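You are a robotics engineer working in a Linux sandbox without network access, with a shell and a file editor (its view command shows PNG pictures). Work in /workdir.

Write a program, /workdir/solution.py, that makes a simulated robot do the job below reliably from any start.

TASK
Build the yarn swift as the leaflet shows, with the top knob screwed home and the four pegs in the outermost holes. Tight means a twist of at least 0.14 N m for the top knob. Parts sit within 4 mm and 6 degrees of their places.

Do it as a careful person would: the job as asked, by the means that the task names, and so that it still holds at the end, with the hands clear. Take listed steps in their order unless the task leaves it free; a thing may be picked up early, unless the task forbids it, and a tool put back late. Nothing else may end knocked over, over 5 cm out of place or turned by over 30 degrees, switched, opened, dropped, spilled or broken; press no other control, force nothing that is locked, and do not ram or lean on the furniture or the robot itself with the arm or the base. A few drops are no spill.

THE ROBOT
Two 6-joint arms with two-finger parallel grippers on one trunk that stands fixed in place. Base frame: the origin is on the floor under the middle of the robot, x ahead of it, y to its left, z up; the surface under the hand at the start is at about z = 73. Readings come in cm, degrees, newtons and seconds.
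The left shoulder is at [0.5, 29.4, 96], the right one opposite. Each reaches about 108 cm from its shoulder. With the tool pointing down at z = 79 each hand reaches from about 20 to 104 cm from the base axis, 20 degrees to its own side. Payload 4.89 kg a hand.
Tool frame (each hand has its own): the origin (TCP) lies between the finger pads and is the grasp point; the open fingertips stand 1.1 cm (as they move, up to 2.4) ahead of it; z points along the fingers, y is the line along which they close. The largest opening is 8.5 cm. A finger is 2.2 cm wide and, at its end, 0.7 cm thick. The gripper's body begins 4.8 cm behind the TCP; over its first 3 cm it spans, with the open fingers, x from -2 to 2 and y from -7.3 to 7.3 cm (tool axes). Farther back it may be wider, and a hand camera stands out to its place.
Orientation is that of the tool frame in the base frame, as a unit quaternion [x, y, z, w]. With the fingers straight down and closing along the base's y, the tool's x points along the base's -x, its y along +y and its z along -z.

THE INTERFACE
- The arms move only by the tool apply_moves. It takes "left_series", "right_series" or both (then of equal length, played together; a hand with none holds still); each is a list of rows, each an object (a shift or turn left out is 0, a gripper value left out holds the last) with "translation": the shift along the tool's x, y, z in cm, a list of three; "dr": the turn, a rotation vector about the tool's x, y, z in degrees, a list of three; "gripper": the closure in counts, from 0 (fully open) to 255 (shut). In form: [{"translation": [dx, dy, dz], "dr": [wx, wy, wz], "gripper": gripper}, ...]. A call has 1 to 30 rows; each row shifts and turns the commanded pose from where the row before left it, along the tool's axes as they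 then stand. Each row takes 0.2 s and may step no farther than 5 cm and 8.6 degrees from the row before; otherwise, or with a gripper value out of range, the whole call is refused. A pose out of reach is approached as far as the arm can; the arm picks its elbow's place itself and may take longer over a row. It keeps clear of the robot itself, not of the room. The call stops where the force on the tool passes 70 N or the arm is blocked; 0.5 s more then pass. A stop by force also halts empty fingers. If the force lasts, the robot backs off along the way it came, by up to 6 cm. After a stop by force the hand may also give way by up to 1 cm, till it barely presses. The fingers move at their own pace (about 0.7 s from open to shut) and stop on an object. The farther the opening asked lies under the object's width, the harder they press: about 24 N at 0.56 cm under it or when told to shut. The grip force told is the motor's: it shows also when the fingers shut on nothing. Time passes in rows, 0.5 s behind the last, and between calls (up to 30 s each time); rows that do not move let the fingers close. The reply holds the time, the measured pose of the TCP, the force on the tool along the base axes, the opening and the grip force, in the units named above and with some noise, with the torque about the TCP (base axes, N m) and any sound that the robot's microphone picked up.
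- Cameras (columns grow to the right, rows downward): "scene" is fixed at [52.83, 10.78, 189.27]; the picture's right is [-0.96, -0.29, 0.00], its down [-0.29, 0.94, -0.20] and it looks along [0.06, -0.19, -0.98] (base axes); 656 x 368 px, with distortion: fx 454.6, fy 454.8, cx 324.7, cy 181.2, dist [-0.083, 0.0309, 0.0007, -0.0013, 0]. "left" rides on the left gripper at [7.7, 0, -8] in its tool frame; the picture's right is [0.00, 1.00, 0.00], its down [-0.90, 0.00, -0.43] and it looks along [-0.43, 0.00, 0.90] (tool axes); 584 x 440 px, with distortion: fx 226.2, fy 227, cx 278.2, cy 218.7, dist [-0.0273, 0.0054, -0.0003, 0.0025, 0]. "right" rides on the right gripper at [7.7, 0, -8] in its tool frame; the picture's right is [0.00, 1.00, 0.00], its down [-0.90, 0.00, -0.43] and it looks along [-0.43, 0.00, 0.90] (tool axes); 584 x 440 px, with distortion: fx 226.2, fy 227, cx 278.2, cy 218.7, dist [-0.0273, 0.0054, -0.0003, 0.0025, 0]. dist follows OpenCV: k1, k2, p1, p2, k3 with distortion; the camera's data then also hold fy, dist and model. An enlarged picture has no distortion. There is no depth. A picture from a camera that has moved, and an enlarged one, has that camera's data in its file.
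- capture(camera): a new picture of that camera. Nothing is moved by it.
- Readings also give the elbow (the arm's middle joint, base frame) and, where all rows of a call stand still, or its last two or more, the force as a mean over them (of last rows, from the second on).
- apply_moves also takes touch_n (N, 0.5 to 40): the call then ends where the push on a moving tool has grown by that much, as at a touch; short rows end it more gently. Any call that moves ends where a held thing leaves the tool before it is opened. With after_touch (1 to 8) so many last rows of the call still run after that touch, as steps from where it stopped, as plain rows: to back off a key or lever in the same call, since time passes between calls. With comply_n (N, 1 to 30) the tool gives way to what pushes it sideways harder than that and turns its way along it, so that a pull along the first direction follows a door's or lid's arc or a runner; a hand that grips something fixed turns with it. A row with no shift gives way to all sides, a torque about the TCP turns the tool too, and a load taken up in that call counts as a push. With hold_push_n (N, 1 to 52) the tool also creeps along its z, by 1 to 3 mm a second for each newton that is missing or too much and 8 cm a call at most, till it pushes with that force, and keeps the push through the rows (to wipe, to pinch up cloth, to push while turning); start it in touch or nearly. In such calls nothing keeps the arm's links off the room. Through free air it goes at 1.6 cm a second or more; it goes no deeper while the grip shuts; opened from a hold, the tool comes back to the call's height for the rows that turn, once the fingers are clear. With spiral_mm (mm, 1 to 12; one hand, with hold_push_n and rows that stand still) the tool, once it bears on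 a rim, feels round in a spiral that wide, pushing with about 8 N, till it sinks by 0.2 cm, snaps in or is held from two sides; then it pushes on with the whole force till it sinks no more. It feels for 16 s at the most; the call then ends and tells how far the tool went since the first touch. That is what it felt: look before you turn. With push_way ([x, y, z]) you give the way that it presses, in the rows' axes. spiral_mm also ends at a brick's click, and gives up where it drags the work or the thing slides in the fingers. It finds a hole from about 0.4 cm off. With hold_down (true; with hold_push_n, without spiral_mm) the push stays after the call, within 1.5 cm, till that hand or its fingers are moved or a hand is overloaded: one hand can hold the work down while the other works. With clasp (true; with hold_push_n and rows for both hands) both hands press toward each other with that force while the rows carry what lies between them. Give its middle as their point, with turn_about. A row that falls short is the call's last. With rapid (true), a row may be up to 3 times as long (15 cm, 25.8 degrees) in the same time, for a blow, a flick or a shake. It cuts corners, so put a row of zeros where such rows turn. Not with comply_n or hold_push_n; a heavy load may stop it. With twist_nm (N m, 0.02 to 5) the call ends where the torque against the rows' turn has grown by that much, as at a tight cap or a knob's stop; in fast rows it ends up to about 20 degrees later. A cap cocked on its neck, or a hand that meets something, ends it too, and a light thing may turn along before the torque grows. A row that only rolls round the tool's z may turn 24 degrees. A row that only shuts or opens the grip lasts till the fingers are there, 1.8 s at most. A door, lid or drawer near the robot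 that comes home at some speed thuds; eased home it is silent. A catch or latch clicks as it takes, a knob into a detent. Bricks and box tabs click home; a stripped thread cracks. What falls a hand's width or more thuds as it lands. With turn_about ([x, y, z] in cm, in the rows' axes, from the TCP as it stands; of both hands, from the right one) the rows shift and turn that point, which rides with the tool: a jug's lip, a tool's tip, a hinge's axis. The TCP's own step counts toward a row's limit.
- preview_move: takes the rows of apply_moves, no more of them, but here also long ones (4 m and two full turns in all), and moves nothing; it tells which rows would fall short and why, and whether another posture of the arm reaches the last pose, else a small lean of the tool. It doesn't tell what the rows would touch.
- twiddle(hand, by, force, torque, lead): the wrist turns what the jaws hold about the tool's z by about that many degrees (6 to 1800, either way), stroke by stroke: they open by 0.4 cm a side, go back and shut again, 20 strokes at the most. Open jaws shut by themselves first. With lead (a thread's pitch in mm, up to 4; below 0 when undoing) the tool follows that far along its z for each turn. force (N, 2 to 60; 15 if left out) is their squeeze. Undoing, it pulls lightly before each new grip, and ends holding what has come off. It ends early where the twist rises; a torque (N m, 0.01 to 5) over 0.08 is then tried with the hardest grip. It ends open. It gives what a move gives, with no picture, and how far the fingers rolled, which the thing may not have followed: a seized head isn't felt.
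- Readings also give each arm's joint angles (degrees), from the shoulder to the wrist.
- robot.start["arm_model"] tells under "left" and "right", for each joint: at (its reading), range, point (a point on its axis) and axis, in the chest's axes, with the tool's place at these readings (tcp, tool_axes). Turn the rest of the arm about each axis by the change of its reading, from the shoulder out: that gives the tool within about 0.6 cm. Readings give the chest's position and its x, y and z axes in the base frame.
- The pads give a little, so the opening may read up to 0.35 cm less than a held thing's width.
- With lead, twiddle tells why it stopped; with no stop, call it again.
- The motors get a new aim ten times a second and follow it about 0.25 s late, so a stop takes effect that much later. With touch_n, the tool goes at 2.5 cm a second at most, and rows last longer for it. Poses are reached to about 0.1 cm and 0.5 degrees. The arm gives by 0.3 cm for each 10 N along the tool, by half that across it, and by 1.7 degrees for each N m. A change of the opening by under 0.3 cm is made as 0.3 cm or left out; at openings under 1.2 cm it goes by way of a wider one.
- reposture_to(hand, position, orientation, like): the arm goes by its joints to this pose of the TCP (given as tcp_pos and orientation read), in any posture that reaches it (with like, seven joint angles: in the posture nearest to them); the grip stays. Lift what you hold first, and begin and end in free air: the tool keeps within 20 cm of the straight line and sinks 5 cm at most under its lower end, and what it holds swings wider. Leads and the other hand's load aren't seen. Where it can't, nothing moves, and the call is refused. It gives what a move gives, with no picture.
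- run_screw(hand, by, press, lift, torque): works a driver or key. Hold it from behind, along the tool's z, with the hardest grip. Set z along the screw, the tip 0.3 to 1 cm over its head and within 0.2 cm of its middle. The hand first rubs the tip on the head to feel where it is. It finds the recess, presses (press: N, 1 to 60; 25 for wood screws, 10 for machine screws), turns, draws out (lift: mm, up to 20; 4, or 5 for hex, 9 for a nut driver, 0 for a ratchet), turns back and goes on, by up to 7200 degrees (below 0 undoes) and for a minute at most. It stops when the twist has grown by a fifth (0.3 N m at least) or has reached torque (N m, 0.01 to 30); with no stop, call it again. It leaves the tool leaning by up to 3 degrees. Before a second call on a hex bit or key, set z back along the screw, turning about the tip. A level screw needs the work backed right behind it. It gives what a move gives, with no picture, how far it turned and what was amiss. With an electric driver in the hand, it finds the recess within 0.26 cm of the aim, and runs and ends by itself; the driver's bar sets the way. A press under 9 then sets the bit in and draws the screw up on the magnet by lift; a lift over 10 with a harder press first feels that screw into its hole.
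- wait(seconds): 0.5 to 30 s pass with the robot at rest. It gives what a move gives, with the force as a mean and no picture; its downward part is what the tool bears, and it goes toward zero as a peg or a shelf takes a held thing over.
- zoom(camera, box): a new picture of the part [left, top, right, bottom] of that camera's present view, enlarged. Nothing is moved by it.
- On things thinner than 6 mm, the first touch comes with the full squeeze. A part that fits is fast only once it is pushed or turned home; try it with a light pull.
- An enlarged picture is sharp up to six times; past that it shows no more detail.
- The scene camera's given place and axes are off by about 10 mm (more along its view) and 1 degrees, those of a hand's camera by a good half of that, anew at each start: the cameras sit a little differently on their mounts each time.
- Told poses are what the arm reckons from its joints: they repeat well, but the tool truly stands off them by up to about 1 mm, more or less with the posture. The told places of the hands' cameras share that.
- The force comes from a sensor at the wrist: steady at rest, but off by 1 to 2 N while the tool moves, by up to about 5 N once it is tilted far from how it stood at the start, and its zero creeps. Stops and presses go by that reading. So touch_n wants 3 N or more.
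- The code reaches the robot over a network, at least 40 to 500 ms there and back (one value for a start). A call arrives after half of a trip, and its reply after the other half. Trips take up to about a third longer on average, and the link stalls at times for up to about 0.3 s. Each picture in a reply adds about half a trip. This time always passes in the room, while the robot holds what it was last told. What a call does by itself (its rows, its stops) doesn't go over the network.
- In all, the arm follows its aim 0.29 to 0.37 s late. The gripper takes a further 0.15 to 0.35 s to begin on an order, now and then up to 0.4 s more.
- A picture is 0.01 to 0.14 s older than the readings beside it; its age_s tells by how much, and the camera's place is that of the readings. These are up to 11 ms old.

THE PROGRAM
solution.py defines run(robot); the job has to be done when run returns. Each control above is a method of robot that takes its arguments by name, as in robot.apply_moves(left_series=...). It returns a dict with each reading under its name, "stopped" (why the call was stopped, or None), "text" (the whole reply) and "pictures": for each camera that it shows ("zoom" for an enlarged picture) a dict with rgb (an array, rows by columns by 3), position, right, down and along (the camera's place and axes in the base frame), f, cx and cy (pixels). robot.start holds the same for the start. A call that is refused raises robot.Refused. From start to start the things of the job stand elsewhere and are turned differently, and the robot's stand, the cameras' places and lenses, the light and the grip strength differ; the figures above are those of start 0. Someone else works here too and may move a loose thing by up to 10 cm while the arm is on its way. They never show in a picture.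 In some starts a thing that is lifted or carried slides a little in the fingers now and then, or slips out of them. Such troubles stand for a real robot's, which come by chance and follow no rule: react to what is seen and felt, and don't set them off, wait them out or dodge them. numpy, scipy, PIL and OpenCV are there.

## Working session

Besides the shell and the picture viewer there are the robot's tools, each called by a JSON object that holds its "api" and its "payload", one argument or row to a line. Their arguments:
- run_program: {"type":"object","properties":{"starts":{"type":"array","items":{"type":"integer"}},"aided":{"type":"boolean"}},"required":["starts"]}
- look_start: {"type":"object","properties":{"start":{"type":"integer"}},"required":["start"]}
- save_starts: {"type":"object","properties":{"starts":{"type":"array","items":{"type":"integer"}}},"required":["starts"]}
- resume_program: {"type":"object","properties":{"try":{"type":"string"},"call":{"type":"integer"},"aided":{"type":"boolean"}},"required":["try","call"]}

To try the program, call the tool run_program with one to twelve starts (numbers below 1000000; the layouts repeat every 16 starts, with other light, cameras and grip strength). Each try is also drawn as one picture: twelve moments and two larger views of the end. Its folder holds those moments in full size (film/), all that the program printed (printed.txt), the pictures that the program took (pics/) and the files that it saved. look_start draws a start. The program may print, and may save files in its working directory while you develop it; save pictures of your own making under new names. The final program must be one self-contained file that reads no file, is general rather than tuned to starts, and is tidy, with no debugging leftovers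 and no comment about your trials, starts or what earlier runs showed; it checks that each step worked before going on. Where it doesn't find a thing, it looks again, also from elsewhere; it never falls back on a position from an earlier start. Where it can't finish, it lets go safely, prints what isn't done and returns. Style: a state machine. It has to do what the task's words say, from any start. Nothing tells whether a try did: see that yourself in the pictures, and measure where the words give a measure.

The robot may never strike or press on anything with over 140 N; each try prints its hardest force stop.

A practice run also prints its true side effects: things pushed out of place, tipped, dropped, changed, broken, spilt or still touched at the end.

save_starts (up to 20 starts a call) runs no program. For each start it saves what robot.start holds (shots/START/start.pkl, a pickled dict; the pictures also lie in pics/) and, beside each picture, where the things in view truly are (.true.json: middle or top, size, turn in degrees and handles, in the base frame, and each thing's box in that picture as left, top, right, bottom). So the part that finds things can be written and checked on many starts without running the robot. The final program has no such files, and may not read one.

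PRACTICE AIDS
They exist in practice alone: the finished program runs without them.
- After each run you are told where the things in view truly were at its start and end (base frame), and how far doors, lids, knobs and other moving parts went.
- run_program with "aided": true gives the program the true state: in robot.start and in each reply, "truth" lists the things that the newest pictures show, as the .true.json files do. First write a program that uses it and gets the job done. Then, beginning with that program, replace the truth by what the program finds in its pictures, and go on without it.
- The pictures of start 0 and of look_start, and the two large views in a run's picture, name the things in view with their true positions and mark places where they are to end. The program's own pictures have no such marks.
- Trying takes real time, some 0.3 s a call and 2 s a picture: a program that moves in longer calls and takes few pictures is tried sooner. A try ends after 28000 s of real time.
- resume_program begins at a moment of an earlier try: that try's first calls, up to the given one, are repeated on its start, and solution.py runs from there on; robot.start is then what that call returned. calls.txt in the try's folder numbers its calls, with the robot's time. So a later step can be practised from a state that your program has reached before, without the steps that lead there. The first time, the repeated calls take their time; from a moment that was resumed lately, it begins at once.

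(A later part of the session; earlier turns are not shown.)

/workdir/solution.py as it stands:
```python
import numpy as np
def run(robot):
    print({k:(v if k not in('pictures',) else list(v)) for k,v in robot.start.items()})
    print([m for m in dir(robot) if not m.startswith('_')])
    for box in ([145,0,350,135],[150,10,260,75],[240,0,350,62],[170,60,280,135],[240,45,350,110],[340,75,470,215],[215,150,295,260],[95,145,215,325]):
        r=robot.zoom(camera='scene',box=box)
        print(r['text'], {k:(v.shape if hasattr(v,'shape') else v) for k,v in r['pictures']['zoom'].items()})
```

View /workdir/dev/ov0.png

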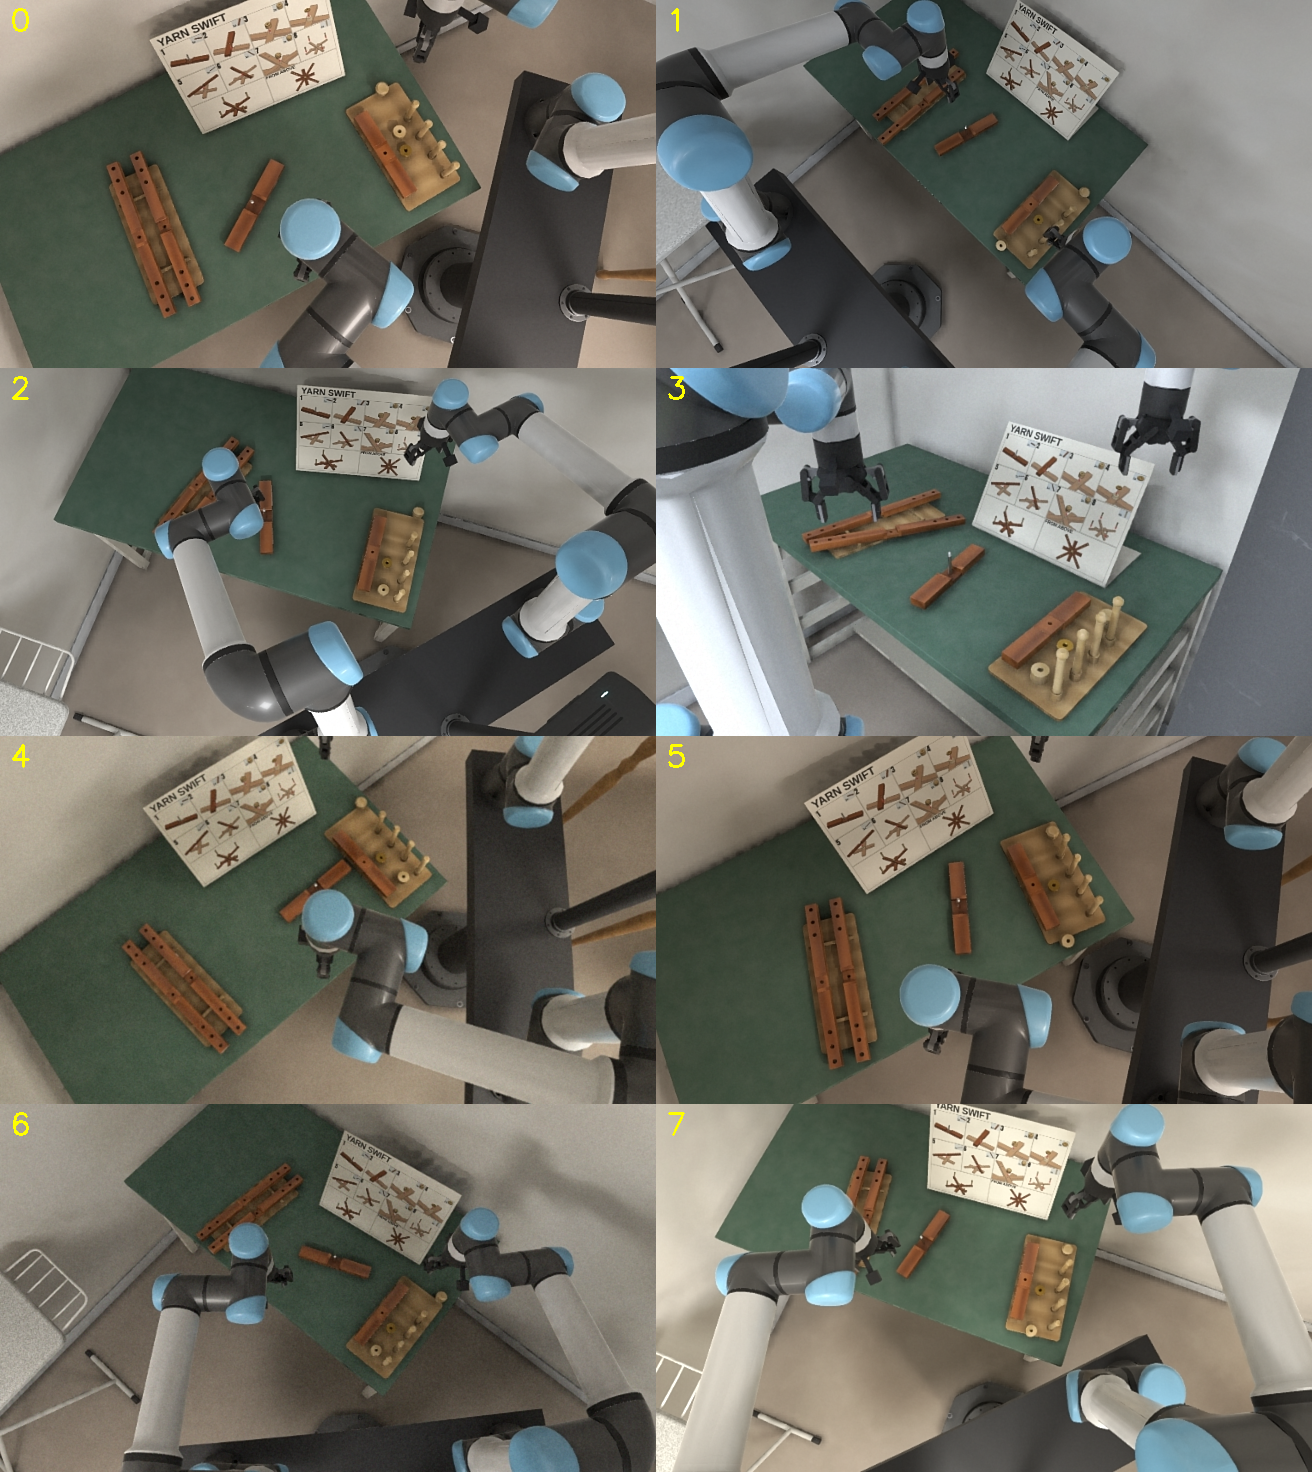

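View /workdir/dev/ov1.png

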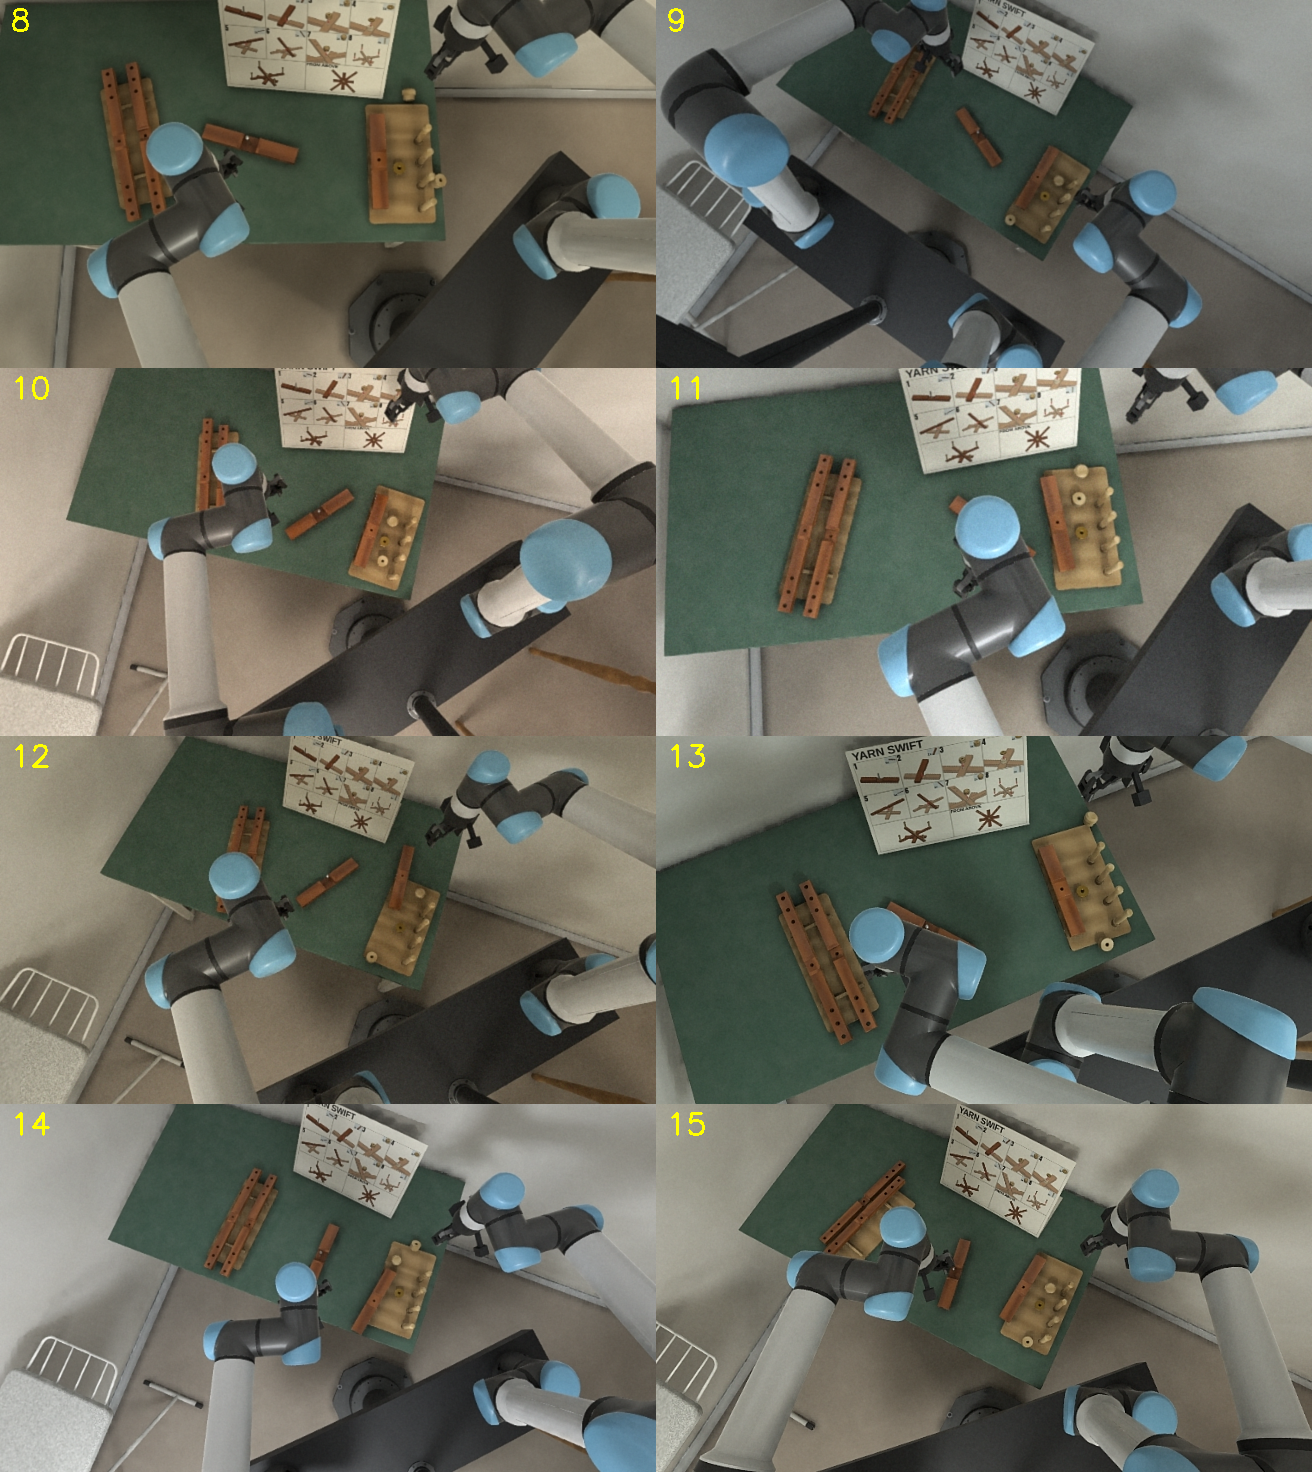

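```bash
cd /workdir && cat > dev/lib0.py << 'EOF'
import time, pickle
import numpy as np, cv2
from scipy.spatial.transform import Rotation as Rot

def unit(v):
    v=np.asarray(v,float); return v/np.linalg.norm(v)
def down(yaw, tilt=0.0):
    """tool down, tool x (camera side) toward yaw; tilt leans fingers away from camera side"""
    a=np.radians(yaw); x=np.array([np.cos(a),np.sin(a),0]); z=np.array([0,0,-1.0])
    return np.column_stack([x,np.cross(z,x),z])@Rot.from_euler('y',tilt,degrees=True).as_matrix()
class Rob:
    def __init__(s,robot):
        s.r=robot; s.last=robot.start; s.log=[]
    def call(s,name,**k):
        t=time.time(); r=getattr(s.r,name)(**k); s.dt=time.time()-t
        if 'left_tcp_pos' in r: s.last=r
        if r.get('stopped'): print('STOP',name,r['stopped'])
        return r
    def pose(s,h):
        return np.array(s.last[h+'_tcp_pos']), Rot.from_quat(s.last[h+'_orientation']).as_matrix()
    def rows(s,h,p,R,step=4.5,ang=8.0,grip=None):
        p0,R0=s.pose(h); R=R0 if R is None else R
        rv=Rot.from_matrix(R0.T@R).as_rotvec(degrees=True)
        n=int(max(1,np.ceil(np.linalg.norm(p-p0)/step),np.ceil(np.linalg.norm(rv)/ang)))
        out=[]; Rc=R0; d=(np.asarray(p)-p0)/n; dR=Rot.from_rotvec(rv/n,degrees=True).as_matrix()
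        for i in range(n):
            row={'translation':(Rc.T@d).tolist(),'dr':(rv/n).tolist()}
            if grip is not None: row['gripper']=grip
            out.append(row); Rc=Rc@dR
        return out
    def move(s,h,p,R=None,step=4.5,grip=None,**k):
        p=np.asarray(p,float); rows=s.rows(h,p,R,step,grip=grip)
        for i in range(0,len(rows),30):
            r=s.call('apply_moves',**{h+'_series':rows[i:i+30]},**k)
            if r['stopped']: break
        return r
    def grip(s,h,g,n=1):
        return s.call('apply_moves',**{h+'_series':[{'gripper':g}]*n})
    def zoom_at(s,h,P,half):
        p,R=s.pose(h); c=p+R@np.array([7.7,0,-8.]); A=R@np.array([[0,1,0],[-.902,0,-.4315],[-.4315,0,.902]]).T
        q=A.T@(np.asarray(P)-c); u=278+226*q[0]/q[2]; v=219+226*q[1]/q[2]; w=half*226/q[2]
        box=[max(0,u-w*1.33),max(0,v-w),min(584,u+w*1.33),min(440,v+w)]
        return s.call('zoom',camera=h,box=[int(b) for b in box])
def things(r,name):
    return [t for t in r['truth'] if t['name']==name]
EOF
cat > dev/e1.py << 'EOF'
def run(robot):
    b=Rob(robot); T=robot.start
    r=b.move('left',[66,-0.8,92],down(180)); print(b.dt, r['text'], list(r['pictures']), r.keys())
    r=b.call('capture',camera='left'); print(b.dt, r['text'], r.keys())
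    b.zoom_at('left',[74.1,-0.8,77],5); print(b.dt)
    b.move('left',[72,-0.8,86],down(180,20)); 
    b.zoom_at('left',[74.1,-0.8,77],5)
    b.zoom_at('left',[74.1,-0.8,79.5],2)
    b.move('left',[60,25,100],down(180)); 
    r=b.move('right',[46,-25,92],down(-43+180)); print(b.dt, r['text'], list(r['pictures']))
    b.zoom_at('right',[43.7,-30.2,75],3)
    b.zoom_at('right',[40.7,-25.9,75],3)
    b.zoom_at('right',[45.8,-23.4,75],4)
    b.zoom_at('right',[51.2,-40.5,75],3)
    b.zoom_at('right',[38.1,-31,80],7)
    r=b.move('right',[55,-40,90],down(180));
    b.zoom_at('right',[51.2,-40.5,75],3)
    b.zoom_at('right',[42.5,-35.1,80],7)
    print(b.call('preview_move',right_series=[{'translation':[-60,0,0]}])['text'])
    for g in (50,100,150,200,230,255,0):
        r=b.grip('right',g); print(g,r['right_grip_width'],r['right_gripper_force'],r['t'],b.dt)
EOF
cat dev/lib0.py dev/e1.py > solution.py
```

```text
(no output)
```

{"api": "run_program", "payload": {
  "starts": [0],
  "aided": true
}}

```text
start 0: the program ran to its end; ended at 24 s after 24 calls; force stops 0; side effects: none; picture: runs/003_start0/film.png
truly, at the start (base frame, cm): swift foot middle [74.1, -0.8, 76.8], turned -100.0 degrees; cross foot middle [45.8, -23.4, 74.9], turned -43.0 degrees; spacer middle [43.7, -30.2, 74.9], turned 37.0 degrees; brass washer middle [40.7, -25.9, 74.9], turned -133.0 degrees; swift arm middle [94.2, 11.3, 75.5], turned -48.0 degrees; swift arm middle [99.2, 15.7, 75.5], turned -48.0 degrees; yarn peg middle [29.3, -22.8, 79.7], turned -133.0 degrees; yarn peg middle [33.7, -26.9, 79.7], turned -133.0 degrees; yarn peg middle [38.1, -31.0, 79.7], turned -133.0 degrees; yarn peg middle [42.5, -35.1, 79.7], turned -133.0 degrees; top knob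 middle [51.2, -40.5, 75.2], turned 48.0 degrees; parts board middle [41.8, -27.6, 74.3], turned -133.0 degrees
truly, at the end (base frame, cm): swift foot middle [67.3, -0.3, 76.8], turned -105.0 degrees; cross foot middle [45.8, -23.4, 74.9], turned -43.0 degrees; spacer middle [43.7, -30.2, 74.9], turned 37.0 degrees; brass washer middle [40.7, -25.9, 74.9], turned -133.0 degrees; swift arm middle [94.2, 11.3, 75.5], turned -48.0 degrees; swift arm middle [99.2, 15.7, 75.5], turned -48.0 degrees; yarn peg middle [29.3, -22.8, 79.7], turned -133.0 degrees; yarn peg middle [33.7, -26.9, 79.7], turned -133.0 degrees; yarn peg middle [38.1, -31.0, 79.7], turned -133.0 degrees; yarn peg middle [42.5, -35.1, 79.7], turned -133.0 degrees; top knob middle [51.2, -40.5, 75.2], turned 48.0 degrees; parts board middle [41.8, -27.6, 74.3], turned -133.0 degrees; leaflet middle [84.2, -35.9, 86.3], turned -139.0 degrees
.97]
left_orientation: [0.0, 1.0, 0.001, -0.002]
left_contact_force: [-0.5, 1.0, -0.3]
left_torque: [-0.12, -0.08, 0.0]
left_grip_width: 8.53
left_gripper_force: 0.1
left_joint angles: [25.1, 37.3, 0.0, 73.0, 110.1, 90.0, 25.0]
left_elbow: [29.0, 30.5, 129.81]
right_tcp_pos: [46.49, -39.4, 107.47]
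right_orientation: [0.0, 1.0, 0.0, 0.001]
right_contact_force: [-0.2, -0.2, 0.3]
right_torque: [0.02, -0.03, 0.01]
right_grip_width: 8.53
right_gripper_force: 0.0
right_joint angles: [-15.6, -14.4, 0.0, 112.4, 98.1, 90.0, -15.6]
right_elbow: [-4.0, -38.49, 137.23]
left joints allow a turn about the tool's z of: [200.0, -150.0]
chest position: [0.03, -0.02, 95.99]
chest axes: [[1.0, -0.0001, 0.0], [0.0001, 1.0, 0.0], [0.0, 0.0, 1.0]] [] dict_keys(['stopped', 'text', 't', 'left_tcp_pos', 'left_orientation', 'left_contact_force', 'left_torque', 'left_grip_width', 'left_gripper_force', 'left_joint angles', 'left_elbow', 'right_tcp_pos', 'right_orientation', 'right_contact_force', 'right_torque', 'right_grip_width', 'right_gripper_force', 'right_joint angles', 'right_elbow', "left joints allow a turn about the tool's z of", 'chest position', 'chest axes', 'truth', 'pictures'])
0.5668106079101562 taken dict_keys(['stopped', 'text', 'taken', 'truth', 'pictures'])
0.5187115669250488
1.2552871704101562 t: 8.7
left_tcp_pos: [59.95, 24.99, 99.91]
left_orientation: [0.001, 1.0, -0.002, -0.002]
left_contact_force: [0.3, 0.5, 0.1]
left_torque: [-0.06, 0.03, -0.03]
left_grip_width: 8.53
left_gripper_force: 0.0
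left_joint angles: [3.7, 11.2, 0.0, 99.1, 110.1, 89.8, 3.7]
left_elbow: [14.2, 40.8, 137.7]
right_tcp_pos: [45.98, -25.02, 92.0]
right_orientation: [0.366, 0.931, 0.0, 0.0]
right_contact_force: [-0.3, -0.6, 0.6]
right_torque: [0.08, -0.07, 0.02]
right_grip_width: 8.53
right_gripper_force: 0.0
right_joint angles: [5.1, -1.3, 0.0, 125.9, 124.7, 90.0, 48.0]
right_elbow: [4.99, -41.4, 138.5]
right joints allow a turn about the tool's z of: [120.0, -220.0]
chest position: [0.02, -0.02, 95.99]
chest axes: [[1.0, 0.0, 0.0], [0.0, 1.0, 0.0], [0.0, 0.0, 1.0]] []
right hand would fall short: row 1 (row 1: joint 3 at its end (1 is at the shoulder); short by 18.2 cm and 0.0 degrees; no clear posture reaches the last pose from here)
50 6.84 0.1 14.4 0.7467987537384033
100 5.25 0.0 15.8 0.7182800769805908
150 3.51 0.0 17.3 0.7381670475006104
200 1.85 0.0 18.7 0.8965198993682861
230 0.83 0.0 20.2 0.7259523868560791
255 0.0 19.5 21.6 0.8196628093719482
0 8.53 0.1 23.7 1.0989673137664795
```

```bash
cd /workdir; d=$(ls -d runs/* | tail -1); cat $d/printed.txt | cut -c1-400; cat $d/calls.txt | cut -c1-100; ls $d/pics | grep png
```

```text
0.9377083778381348 t: 1.6
left_tcp_pos: [65.95, -0.81, 91.97]
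left_orientation: [0.0, 1.0, 0.001, -0.002]
left_contact_force: [-0.5, 1.0, -0.3]
left_torque: [-0.12, -0.08, 0.0]
left_grip_width: 8.53
left_gripper_force: 0.1
left_joint angles: [25.1, 37.3, 0.0, 73.0, 110.1, 90.0, 25.0]
left_elbow: [29.0, 30.5, 129.81]
right_tcp_pos: [46.49, -39.4, 107.47]
right_orientation: [0.0, 1.0, 0.0, 0.001]
right_contact_force: [-0.2, -0.2, 0.3]
right_torque: [0.02, -0.03, 0.01]
right_grip_width: 8.53
right_gripper_force: 0.0
right_joint angles: [-15.6, -14.4, 0.0, 112.4, 98.1, 90.0, -15.6]
right_elbow: [-4.0, -38.49, 137.23]
left joints allow a turn about the tool's z of: [200.0, -150.0]
chest position: [0.03, -0.02, 95.99]
chest axes: [[1.0, -0.0001, 0.0], [0.0001, 1.0, 0.0], [0.0, 0.0, 1.0]] [] dict_keys(['stopped', 'text', 't', 'left_tcp_pos', 'left_orientation', 'left_contact_force', 'left_torque', 'left_grip_width', 'left_gripper_force', 'left_joint angles', 'left_elbow', 'right_tcp_pos', 'right_orientation', 'right_contact_force', 'right_torque', 'right_grip_width', 'right_gripper_force', 'right_joint angles', 
0.5668106079101562 taken dict_keys(['stopped', 'text', 'taken', 'truth', 'pictures'])
0.5187115669250488
1.2552871704101562 t: 8.7
left_tcp_pos: [59.95, 24.99, 99.91]
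left_orientation: [0.001, 1.0, -0.002, -0.002]
left_contact_force: [0.3, 0.5, 0.1]
left_torque: [-0.06, 0.03, -0.03]
left_grip_width: 8.53
left_gripper_force: 0.0
left_joint angles: [3.7, 11.2, 0.0, 99.1, 110.1, 89.8, 3.7]
left_elbow: [14.2, 40.8, 137.7]
right_tcp_pos: [45.98, -25.02, 92.0]
right_orientation: [0.366, 0.931, 0.0, 0.0]
right_contact_force: [-0.3, -0.6, 0.6]
right_torque: [0.08, -0.07, 0.02]
right_grip_width: 8.53
right_gripper_force: 0.0
right_joint angles: [5.1, -1.3, 0.0, 125.9, 124.7, 90.0, 48.0]
right_elbow: [4.99, -41.4, 138.5]
right joints allow a turn about the tool's z of: [120.0, -220.0]
chest position: [0.02, -0.02, 95.99]
chest axes: [[1.0, 0.0, 0.0], [0.0, 1.0, 0.0], [0.0, 0.0, 1.0]] []
right hand would fall short: row 1 (row 1: joint 3 at its end (1 is at the shoulder); short by 18.2 cm and 0.0 degrees; no clear posture reaches the last pose from here)
50 6.84 0.1 14.4 0.7467987537384033
100 5.25 0.0 15.8 0.7182800769805908
150 3.51 0.0 17.3 0.7381670475006104
200 1.85 0.0 18.7 0.8965198993682861
230 0.83 0.0 20.2 0.7259523868560791
255 0.0 19.5 21.6 0.8196628093719482
0 8.53 0.1 23.7 1.0989673137664795
1 1.6 s apply_moves
2 1.8 s capture
3 2.0 s zoom
4 3.6 s apply_moves
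5 3.8 s zoom
6 4.0 s zoom
7 6.6 s apply_moves
8 8.7 s apply_moves
9 8.9 s zoom
10 9.1 s zoom
11 9.4 s zoom
12 9.7 s zoom
13 9.9 s zoom
14 12.1 s apply_moves
15 12.3 s zoom
16 12.6 s zoom
17 12.9 s preview_move
18 14.4 s apply_moves
19 15.8 s apply_moves
20 17.3 s apply_moves
21 18.7 s apply_moves
22 20.2 s apply_moves
23 21.6 s apply_moves
24 23.7 s apply_moves
000_left.png
000_right.png
000_scene.png
002_left.png
003_zoom.png
005_zoom.png
006_zoom.png
010_zoom.png
011_zoom.png
012_zoom.png
013_zoom.png
014_zoom.png
017_zoom.png
018_zoom.png
```

```bash
cd /workdir && cat > dev/mont.py << 'EOF'
import sys, cv2, numpy as np, os
def mont(files,out,cols=3,w=520,h=392):
    ims=[]
    for f in files:
        im=cv2.imread(f) if isinstance(f,str) else f
        s=min(w/im.shape[1],h/im.shape[0]); im=cv2.resize(im,None,fx=s,fy=s,interpolation=cv2.INTER_AREA if s<1 else cv2.INTER_CUBIC)
        c=np.zeros((h,w,3),np.uint8); c[:min(h,im.shape[0]),:min(w,im.shape[1])]=im[:h,:w]
        if isinstance(f,str): cv2.putText(c,os.path.basename(f)[:-4],(4,14),0,.5,(0,255,255),1)
        ims.append(c)
    while len(ims)%cols: ims.append(np.zeros_like(ims[0]))
    cv2.imwrite(out,np.vstack([np.hstack(ims[i:i+cols]) for i in range(0,len(ims),cols)]))
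if __name__=='__main__':
    cols=int(sys.argv[1]); w=int(sys.argv[2]); mont(sys.argv[3:],'/workdir/dev/m.png',cols,w,int(w*440/584))
EOF
d=runs/003_start0/pics; python3 dev/mont.py 3 520 $d/002_left.png $d/0*_zoom.png
```

```text
(no output)
```

View /workdir/dev/m.png

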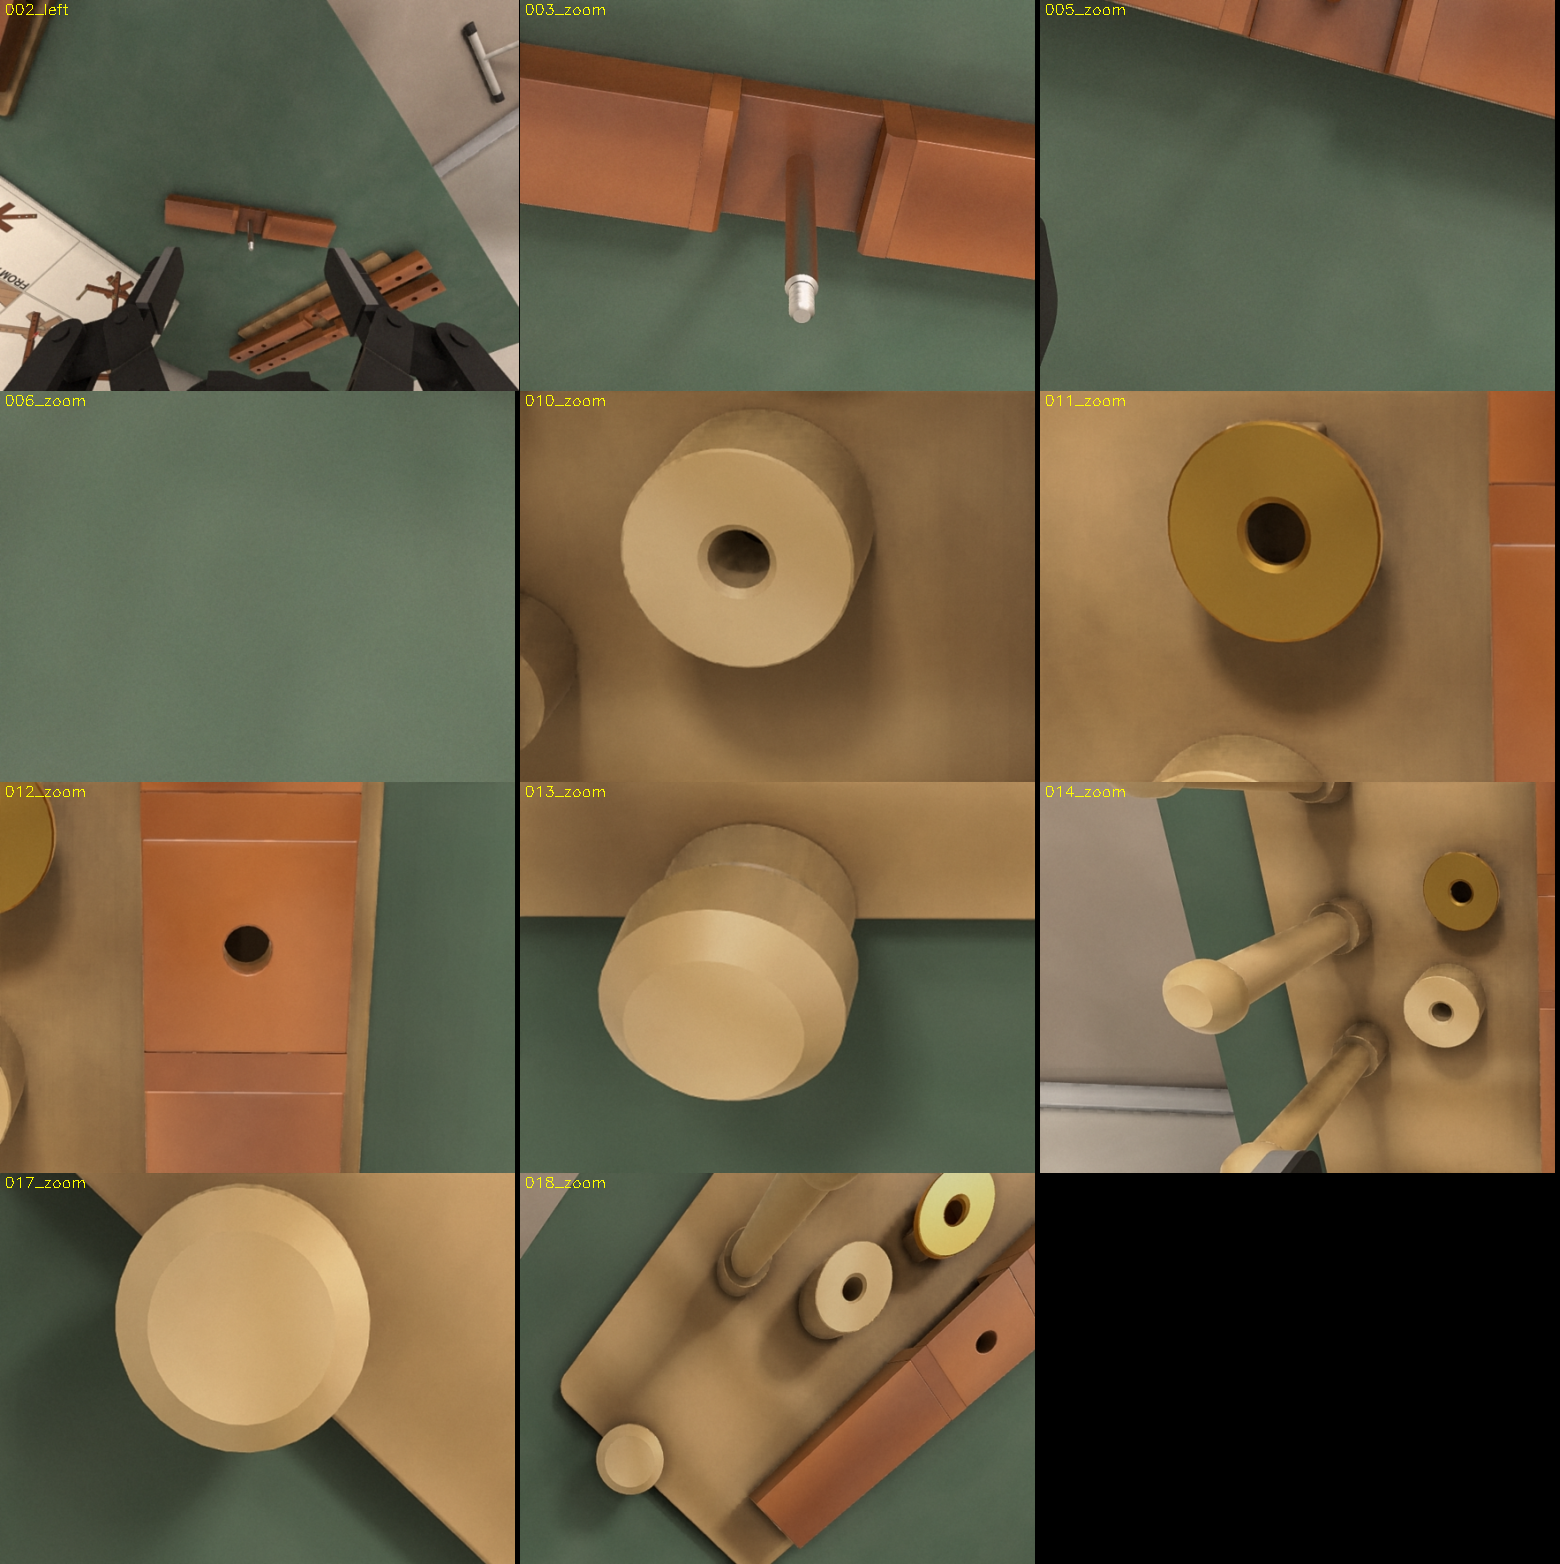

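```bash
cd /workdir && cat > dev/e2.py << 'EOF'
def G(w): return int(np.clip(round((8.53-w)/0.0335),0,255))
def run(robot):
    b=Rob(robot); T=robot.start
    def st(r,h='right'): print(r['t'],r[h+'_tcp_pos'],r[h+'_contact_force'],r[h+'_torque'],r[h+'_grip_width'],r[h+'_gripper_force'])
    # left camera looks horizontally along -y at the show point
    S=np.array([50,-12,98.])
    x=np.array([0,0,1.]); z=np.array([0,-1.,0]); RL=np.column_stack([x,np.cross(z,x),z])@Rot.from_euler('y',25.56,degrees=True).as_matrix()
    cam=S+np.array([0,22,0]); b.move('left',[50,20,104],down(-90,0)); r=b.move('left',cam-RL@np.array([7.7,0,-8]),RL); st(r,'left')
    for g in (0,100,150,200,255):
        b.grip('right',g); b.move('right',S,down(90)); st(b.last); b.zoom_at('left',S+[0,0,4],9); 
    b.grip('right',0); b.move('right',S,down(180)); b.zoom_at('left',S+[0,0,5],12)
    for name,i,w,dz,half in (('yarn peg',3,4,3.8,7),('top knob',0,6,2.2,3),('spacer',0,5,2.0,3),('brass washer',0,4.6,1.9,3)):
        c=np.array(things(T,name)[i]['centre']); R=down(137)
        if name=='spacer': R=down(47)
        if name=='brass washer': R=down(47)
        b.move('right',[c[0],c[1],98],R,grip=G(w)); st(b.move('right',c+[0,0,dz],R,step=3))
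        st(b.grip('right',255))
        for k in range(3): st(b.move('right',c+[0,0,dz+0.6*(k+1)],R))
        b.zoom_at('right',c+[0,0,1.8],4)
        b.move('right',[c[0],c[1],102],R)
        b.move('right',S+[0,0,dz],down(180)); b.zoom_at('left',S,half)
        if name=='yarn peg':
            b.zoom_at('left',S-[0,0,4.5],3)
        b.move('right',S+[0,0,dz],down(270,60)); b.zoom_at('left',S+[0,dz*.87,dz*.5],half)
        b.move('right',[c[0],c[1],102],R)
        b.move('right',c+[0,0,dz+3],R); st(b.move('right',c+[0,0,dz-.1],R,step=.4,touch_n=6)); b.grip('right',G(w)); b.move('right',[c[0],c[1],98],R)
EOF
cat dev/lib0.py dev/e2.py > solution.py
```

```text
(no output)
```

{"api": "run_program", "payload": {
  "starts": [0],
  "aided": true
}}

```text
start 0: the program ran to its end; ended at 147 s after 93 calls; force stops 0; side effects: none; picture: runs/004_start0/film.png
truly, at the start (base frame, cm): swift foot middle [74.1, -0.8, 76.8], turned -100.0 degrees; cross foot middle [45.8, -23.4, 74.9], turned -43.0 degrees; spacer middle [43.7, -30.2, 74.9], turned 37.0 degrees; brass washer middle [40.7, -25.9, 74.9], turned -133.0 degrees; swift arm middle [94.2, 11.3, 75.5], turned -48.0 degrees; swift arm middle [99.2, 15.7, 75.5], turned -48.0 degrees; yarn peg middle [29.3, -22.8, 79.7], turned -133.0 degrees; yarn peg middle [33.7, -26.9, 79.7], turned -133.0 degrees; yarn peg middle [38.1, -31.0, 79.7], turned -133.0 degrees; yarn peg middle [42.5, -35.1, 79.7], turned -133.0 degrees; top knob middle [51.2, -40.5, 75.2], turned 48.0 degrees; parts board middle [41.8, -27.6, 74.3], turned -133.0 degrees
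truly, at the end (base frame, cm): swift foot middle [74.1, -0.8, 76.8], turned -100.0 degrees; cross foot middle [45.8, -23.4, 74.9], turned -43.0 degrees; spacer middle [45.3, -24.3, 77.1], turned 30.0 degrees; brass washer middle [40.7, -25.9, 74.9], turned -133.0 degrees; swift arm middle [94.2, 11.3, 75.5], turned -48.0 degrees; swift arm middle [99.2, 15.7, 75.5], turned -48.0 degrees; yarn peg middle [29.3, -22.8, 79.7], turned -133.0 degrees; yarn peg middle [33.7, -26.9, 79.7], turned -133.0 degrees; yarn peg middle [38.1, -31.0, 79.7], turned -133.0 degrees; yarn peg middle [42.4, -35.1, 79.7], turned -133.0 degrees; top knob middle [51.4, -40.6, 75.2], turned 48.0 degrees; parts board middle [41.8, -27.6, 74.3], turned -133.0 degrees
] [-0.1, -0.2, -0.1] [0.07, -0.04, 0.01] 8.53 0.0
14.0 [50.0, -12.0, 97.99] [-0.1, -0.6, -0.7] [0.11, -0.04, 0.04] 5.25 0.0
16.8 [49.99, -11.99, 97.99] [0.5, -0.8, 0.1] [0.12, 0.07, 0.01] 3.51 0.2
19.6 [50.0, -11.99, 97.99] [0.2, -0.6, 0.0] [0.08, 0.0, 0.0] 1.85 0.0
22.4 [49.99, -11.99, 98.0] [0.0, -0.3, -0.1] [0.05, -0.02, -0.01] 0.0 17.2
32.4 [42.57, -35.09, 83.56] [-0.1, -0.7, 0.0] [0.1, -0.02, 0.04] 4.03 0.1
34.1 [42.55, -35.08, 83.55] [0.0, -0.5, 0.4] [0.06, -0.01, 0.04] 2.03 22.7
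35.1 [42.47, -35.09, 84.04] [0.8, -0.3, -1.1] [-0.02, 0.02, -0.01] 2.03 22.4
36.4 [42.55, -35.07, 84.77] [-0.4, -0.5, -0.8] [0.05, -0.08, -0.01] 2.03 21.9
37.5 [42.43, -35.11, 85.27] [-0.2, -0.2, -0.3] [0.02, -0.03, -0.01] 2.03 22.0
STOP apply_moves stopped in row 8 (right hand): the force on the tool changed by as much as was asked; the commanded pose now lies on the row's line, as far along as the tool got
55.1 [42.48, -35.11, 83.51] [0.0, -0.2, -0.3] [0.01, -0.03, 0.03] 2.03 22.3
62.3 [51.13, -40.4, 77.38] [0.2, -0.3, -0.2] [0.05, 0.01, 0.02] 5.95 0.1
63.9 [51.11, -40.41, 77.4] [0.1, -0.4, -0.3] [0.06, 0.02, 0.02] 3.59 24.2
65.0 [51.21, -40.47, 78.01] [0.6, 0.3, -1.0] [-0.05, 0.07, 0.0] 3.59 23.7
66.1 [51.23, -40.56, 78.62] [0.4, -0.1, -0.1] [0.01, 0.04, 0.0] 3.59 23.6
67.1 [51.2, -40.45, 79.16] [-0.3, -0.1, -0.9] [0.03, -0.07, -0.01] 3.59 23.8
STOP apply_moves stopped in row 8 (right hand): the force on the tool changed by as much as was asked; the commanded pose now lies on the row's line, as far along as the tool got
85.1 [51.28, -40.48, 77.41] [0.0, -0.7, 0.5] [0.11, -0.02, 0.02] 3.59 23.4
94.2 [43.75, -30.26, 76.89] [0.8, -0.7, 0.1] [0.1, 0.11, 0.03] 4.97 0.1
95.8 [43.73, -30.26, 76.9] [0.2, -0.7, 0.1] [0.09, 0.03, 0.03] 3.35 24.0
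96.9 [43.69, -30.16, 77.49] [0.3, 0.0, -0.3] [0.0, 0.03, 0.02] 3.35 24.0
98.0 [43.71, -30.25, 78.09] [0.1, -0.4, -0.6] [0.06, 0.01, -0.02] 3.35 23.8
99.0 [43.68, -30.12, 78.67] [-0.4, 0.2, -0.8] [-0.02, -0.05, 0.01] 3.35 23.4
118.1 [45.45, -24.43, 100.07] [1.5, -1.0, 0.1] [0.16, 0.2, 0.01] 3.35 23.8
123.6 [45.19, -24.14, 99.62] [1.8, -0.9, -0.2] [0.14, 0.22, 0.02] 4.55 0.1
126.0 [45.19, -24.13, 99.63] [1.2, -0.9, 0.3] [0.15, 0.14, 0.05] 0.0 18.4
127.1 [45.06, -24.05, 99.32] [0.9, -0.7, -0.3] [0.11, 0.09, 0.02] 0.0 18.3
128.1 [45.01, -23.96, 99.03] [1.5, -0.1, -0.6] [0.0, 0.14, -0.01] 0.0 18.2
129.2 [44.87, -23.79, 98.73] [1.5, -0.5, 0.2] [0.08, 0.15, 0.01] 0.0 19.2
144.1 [42.96, -21.68, 100.01] [1.4, -0.2, 0.3] [0.06, 0.18, -0.01] 0.0 19.1
```

```bash
cd /workdir; d=$(ls -d runs/* | tail -1); ls $d/pics | grep png | tr '\n' ' '; python3 dev/mont.py 4 400 $d/pics/0*_zoom.png
```

```text
000_left.png 000_right.png 000_scene.png 006_zoom.png 010_zoom.png 013_zoom.png 017_zoom.png 020_zoom.png 024_zoom.png 033_zoom.png 037_zoom.png 038_zoom.png 040_zoom.png 055_zoom.png 059_zoom.png 062_zoom.png 077_zoom.png 082_zoom.png 084_zoom.png 101_zoom.png 104_zoom.png 107_zoom.png 
```

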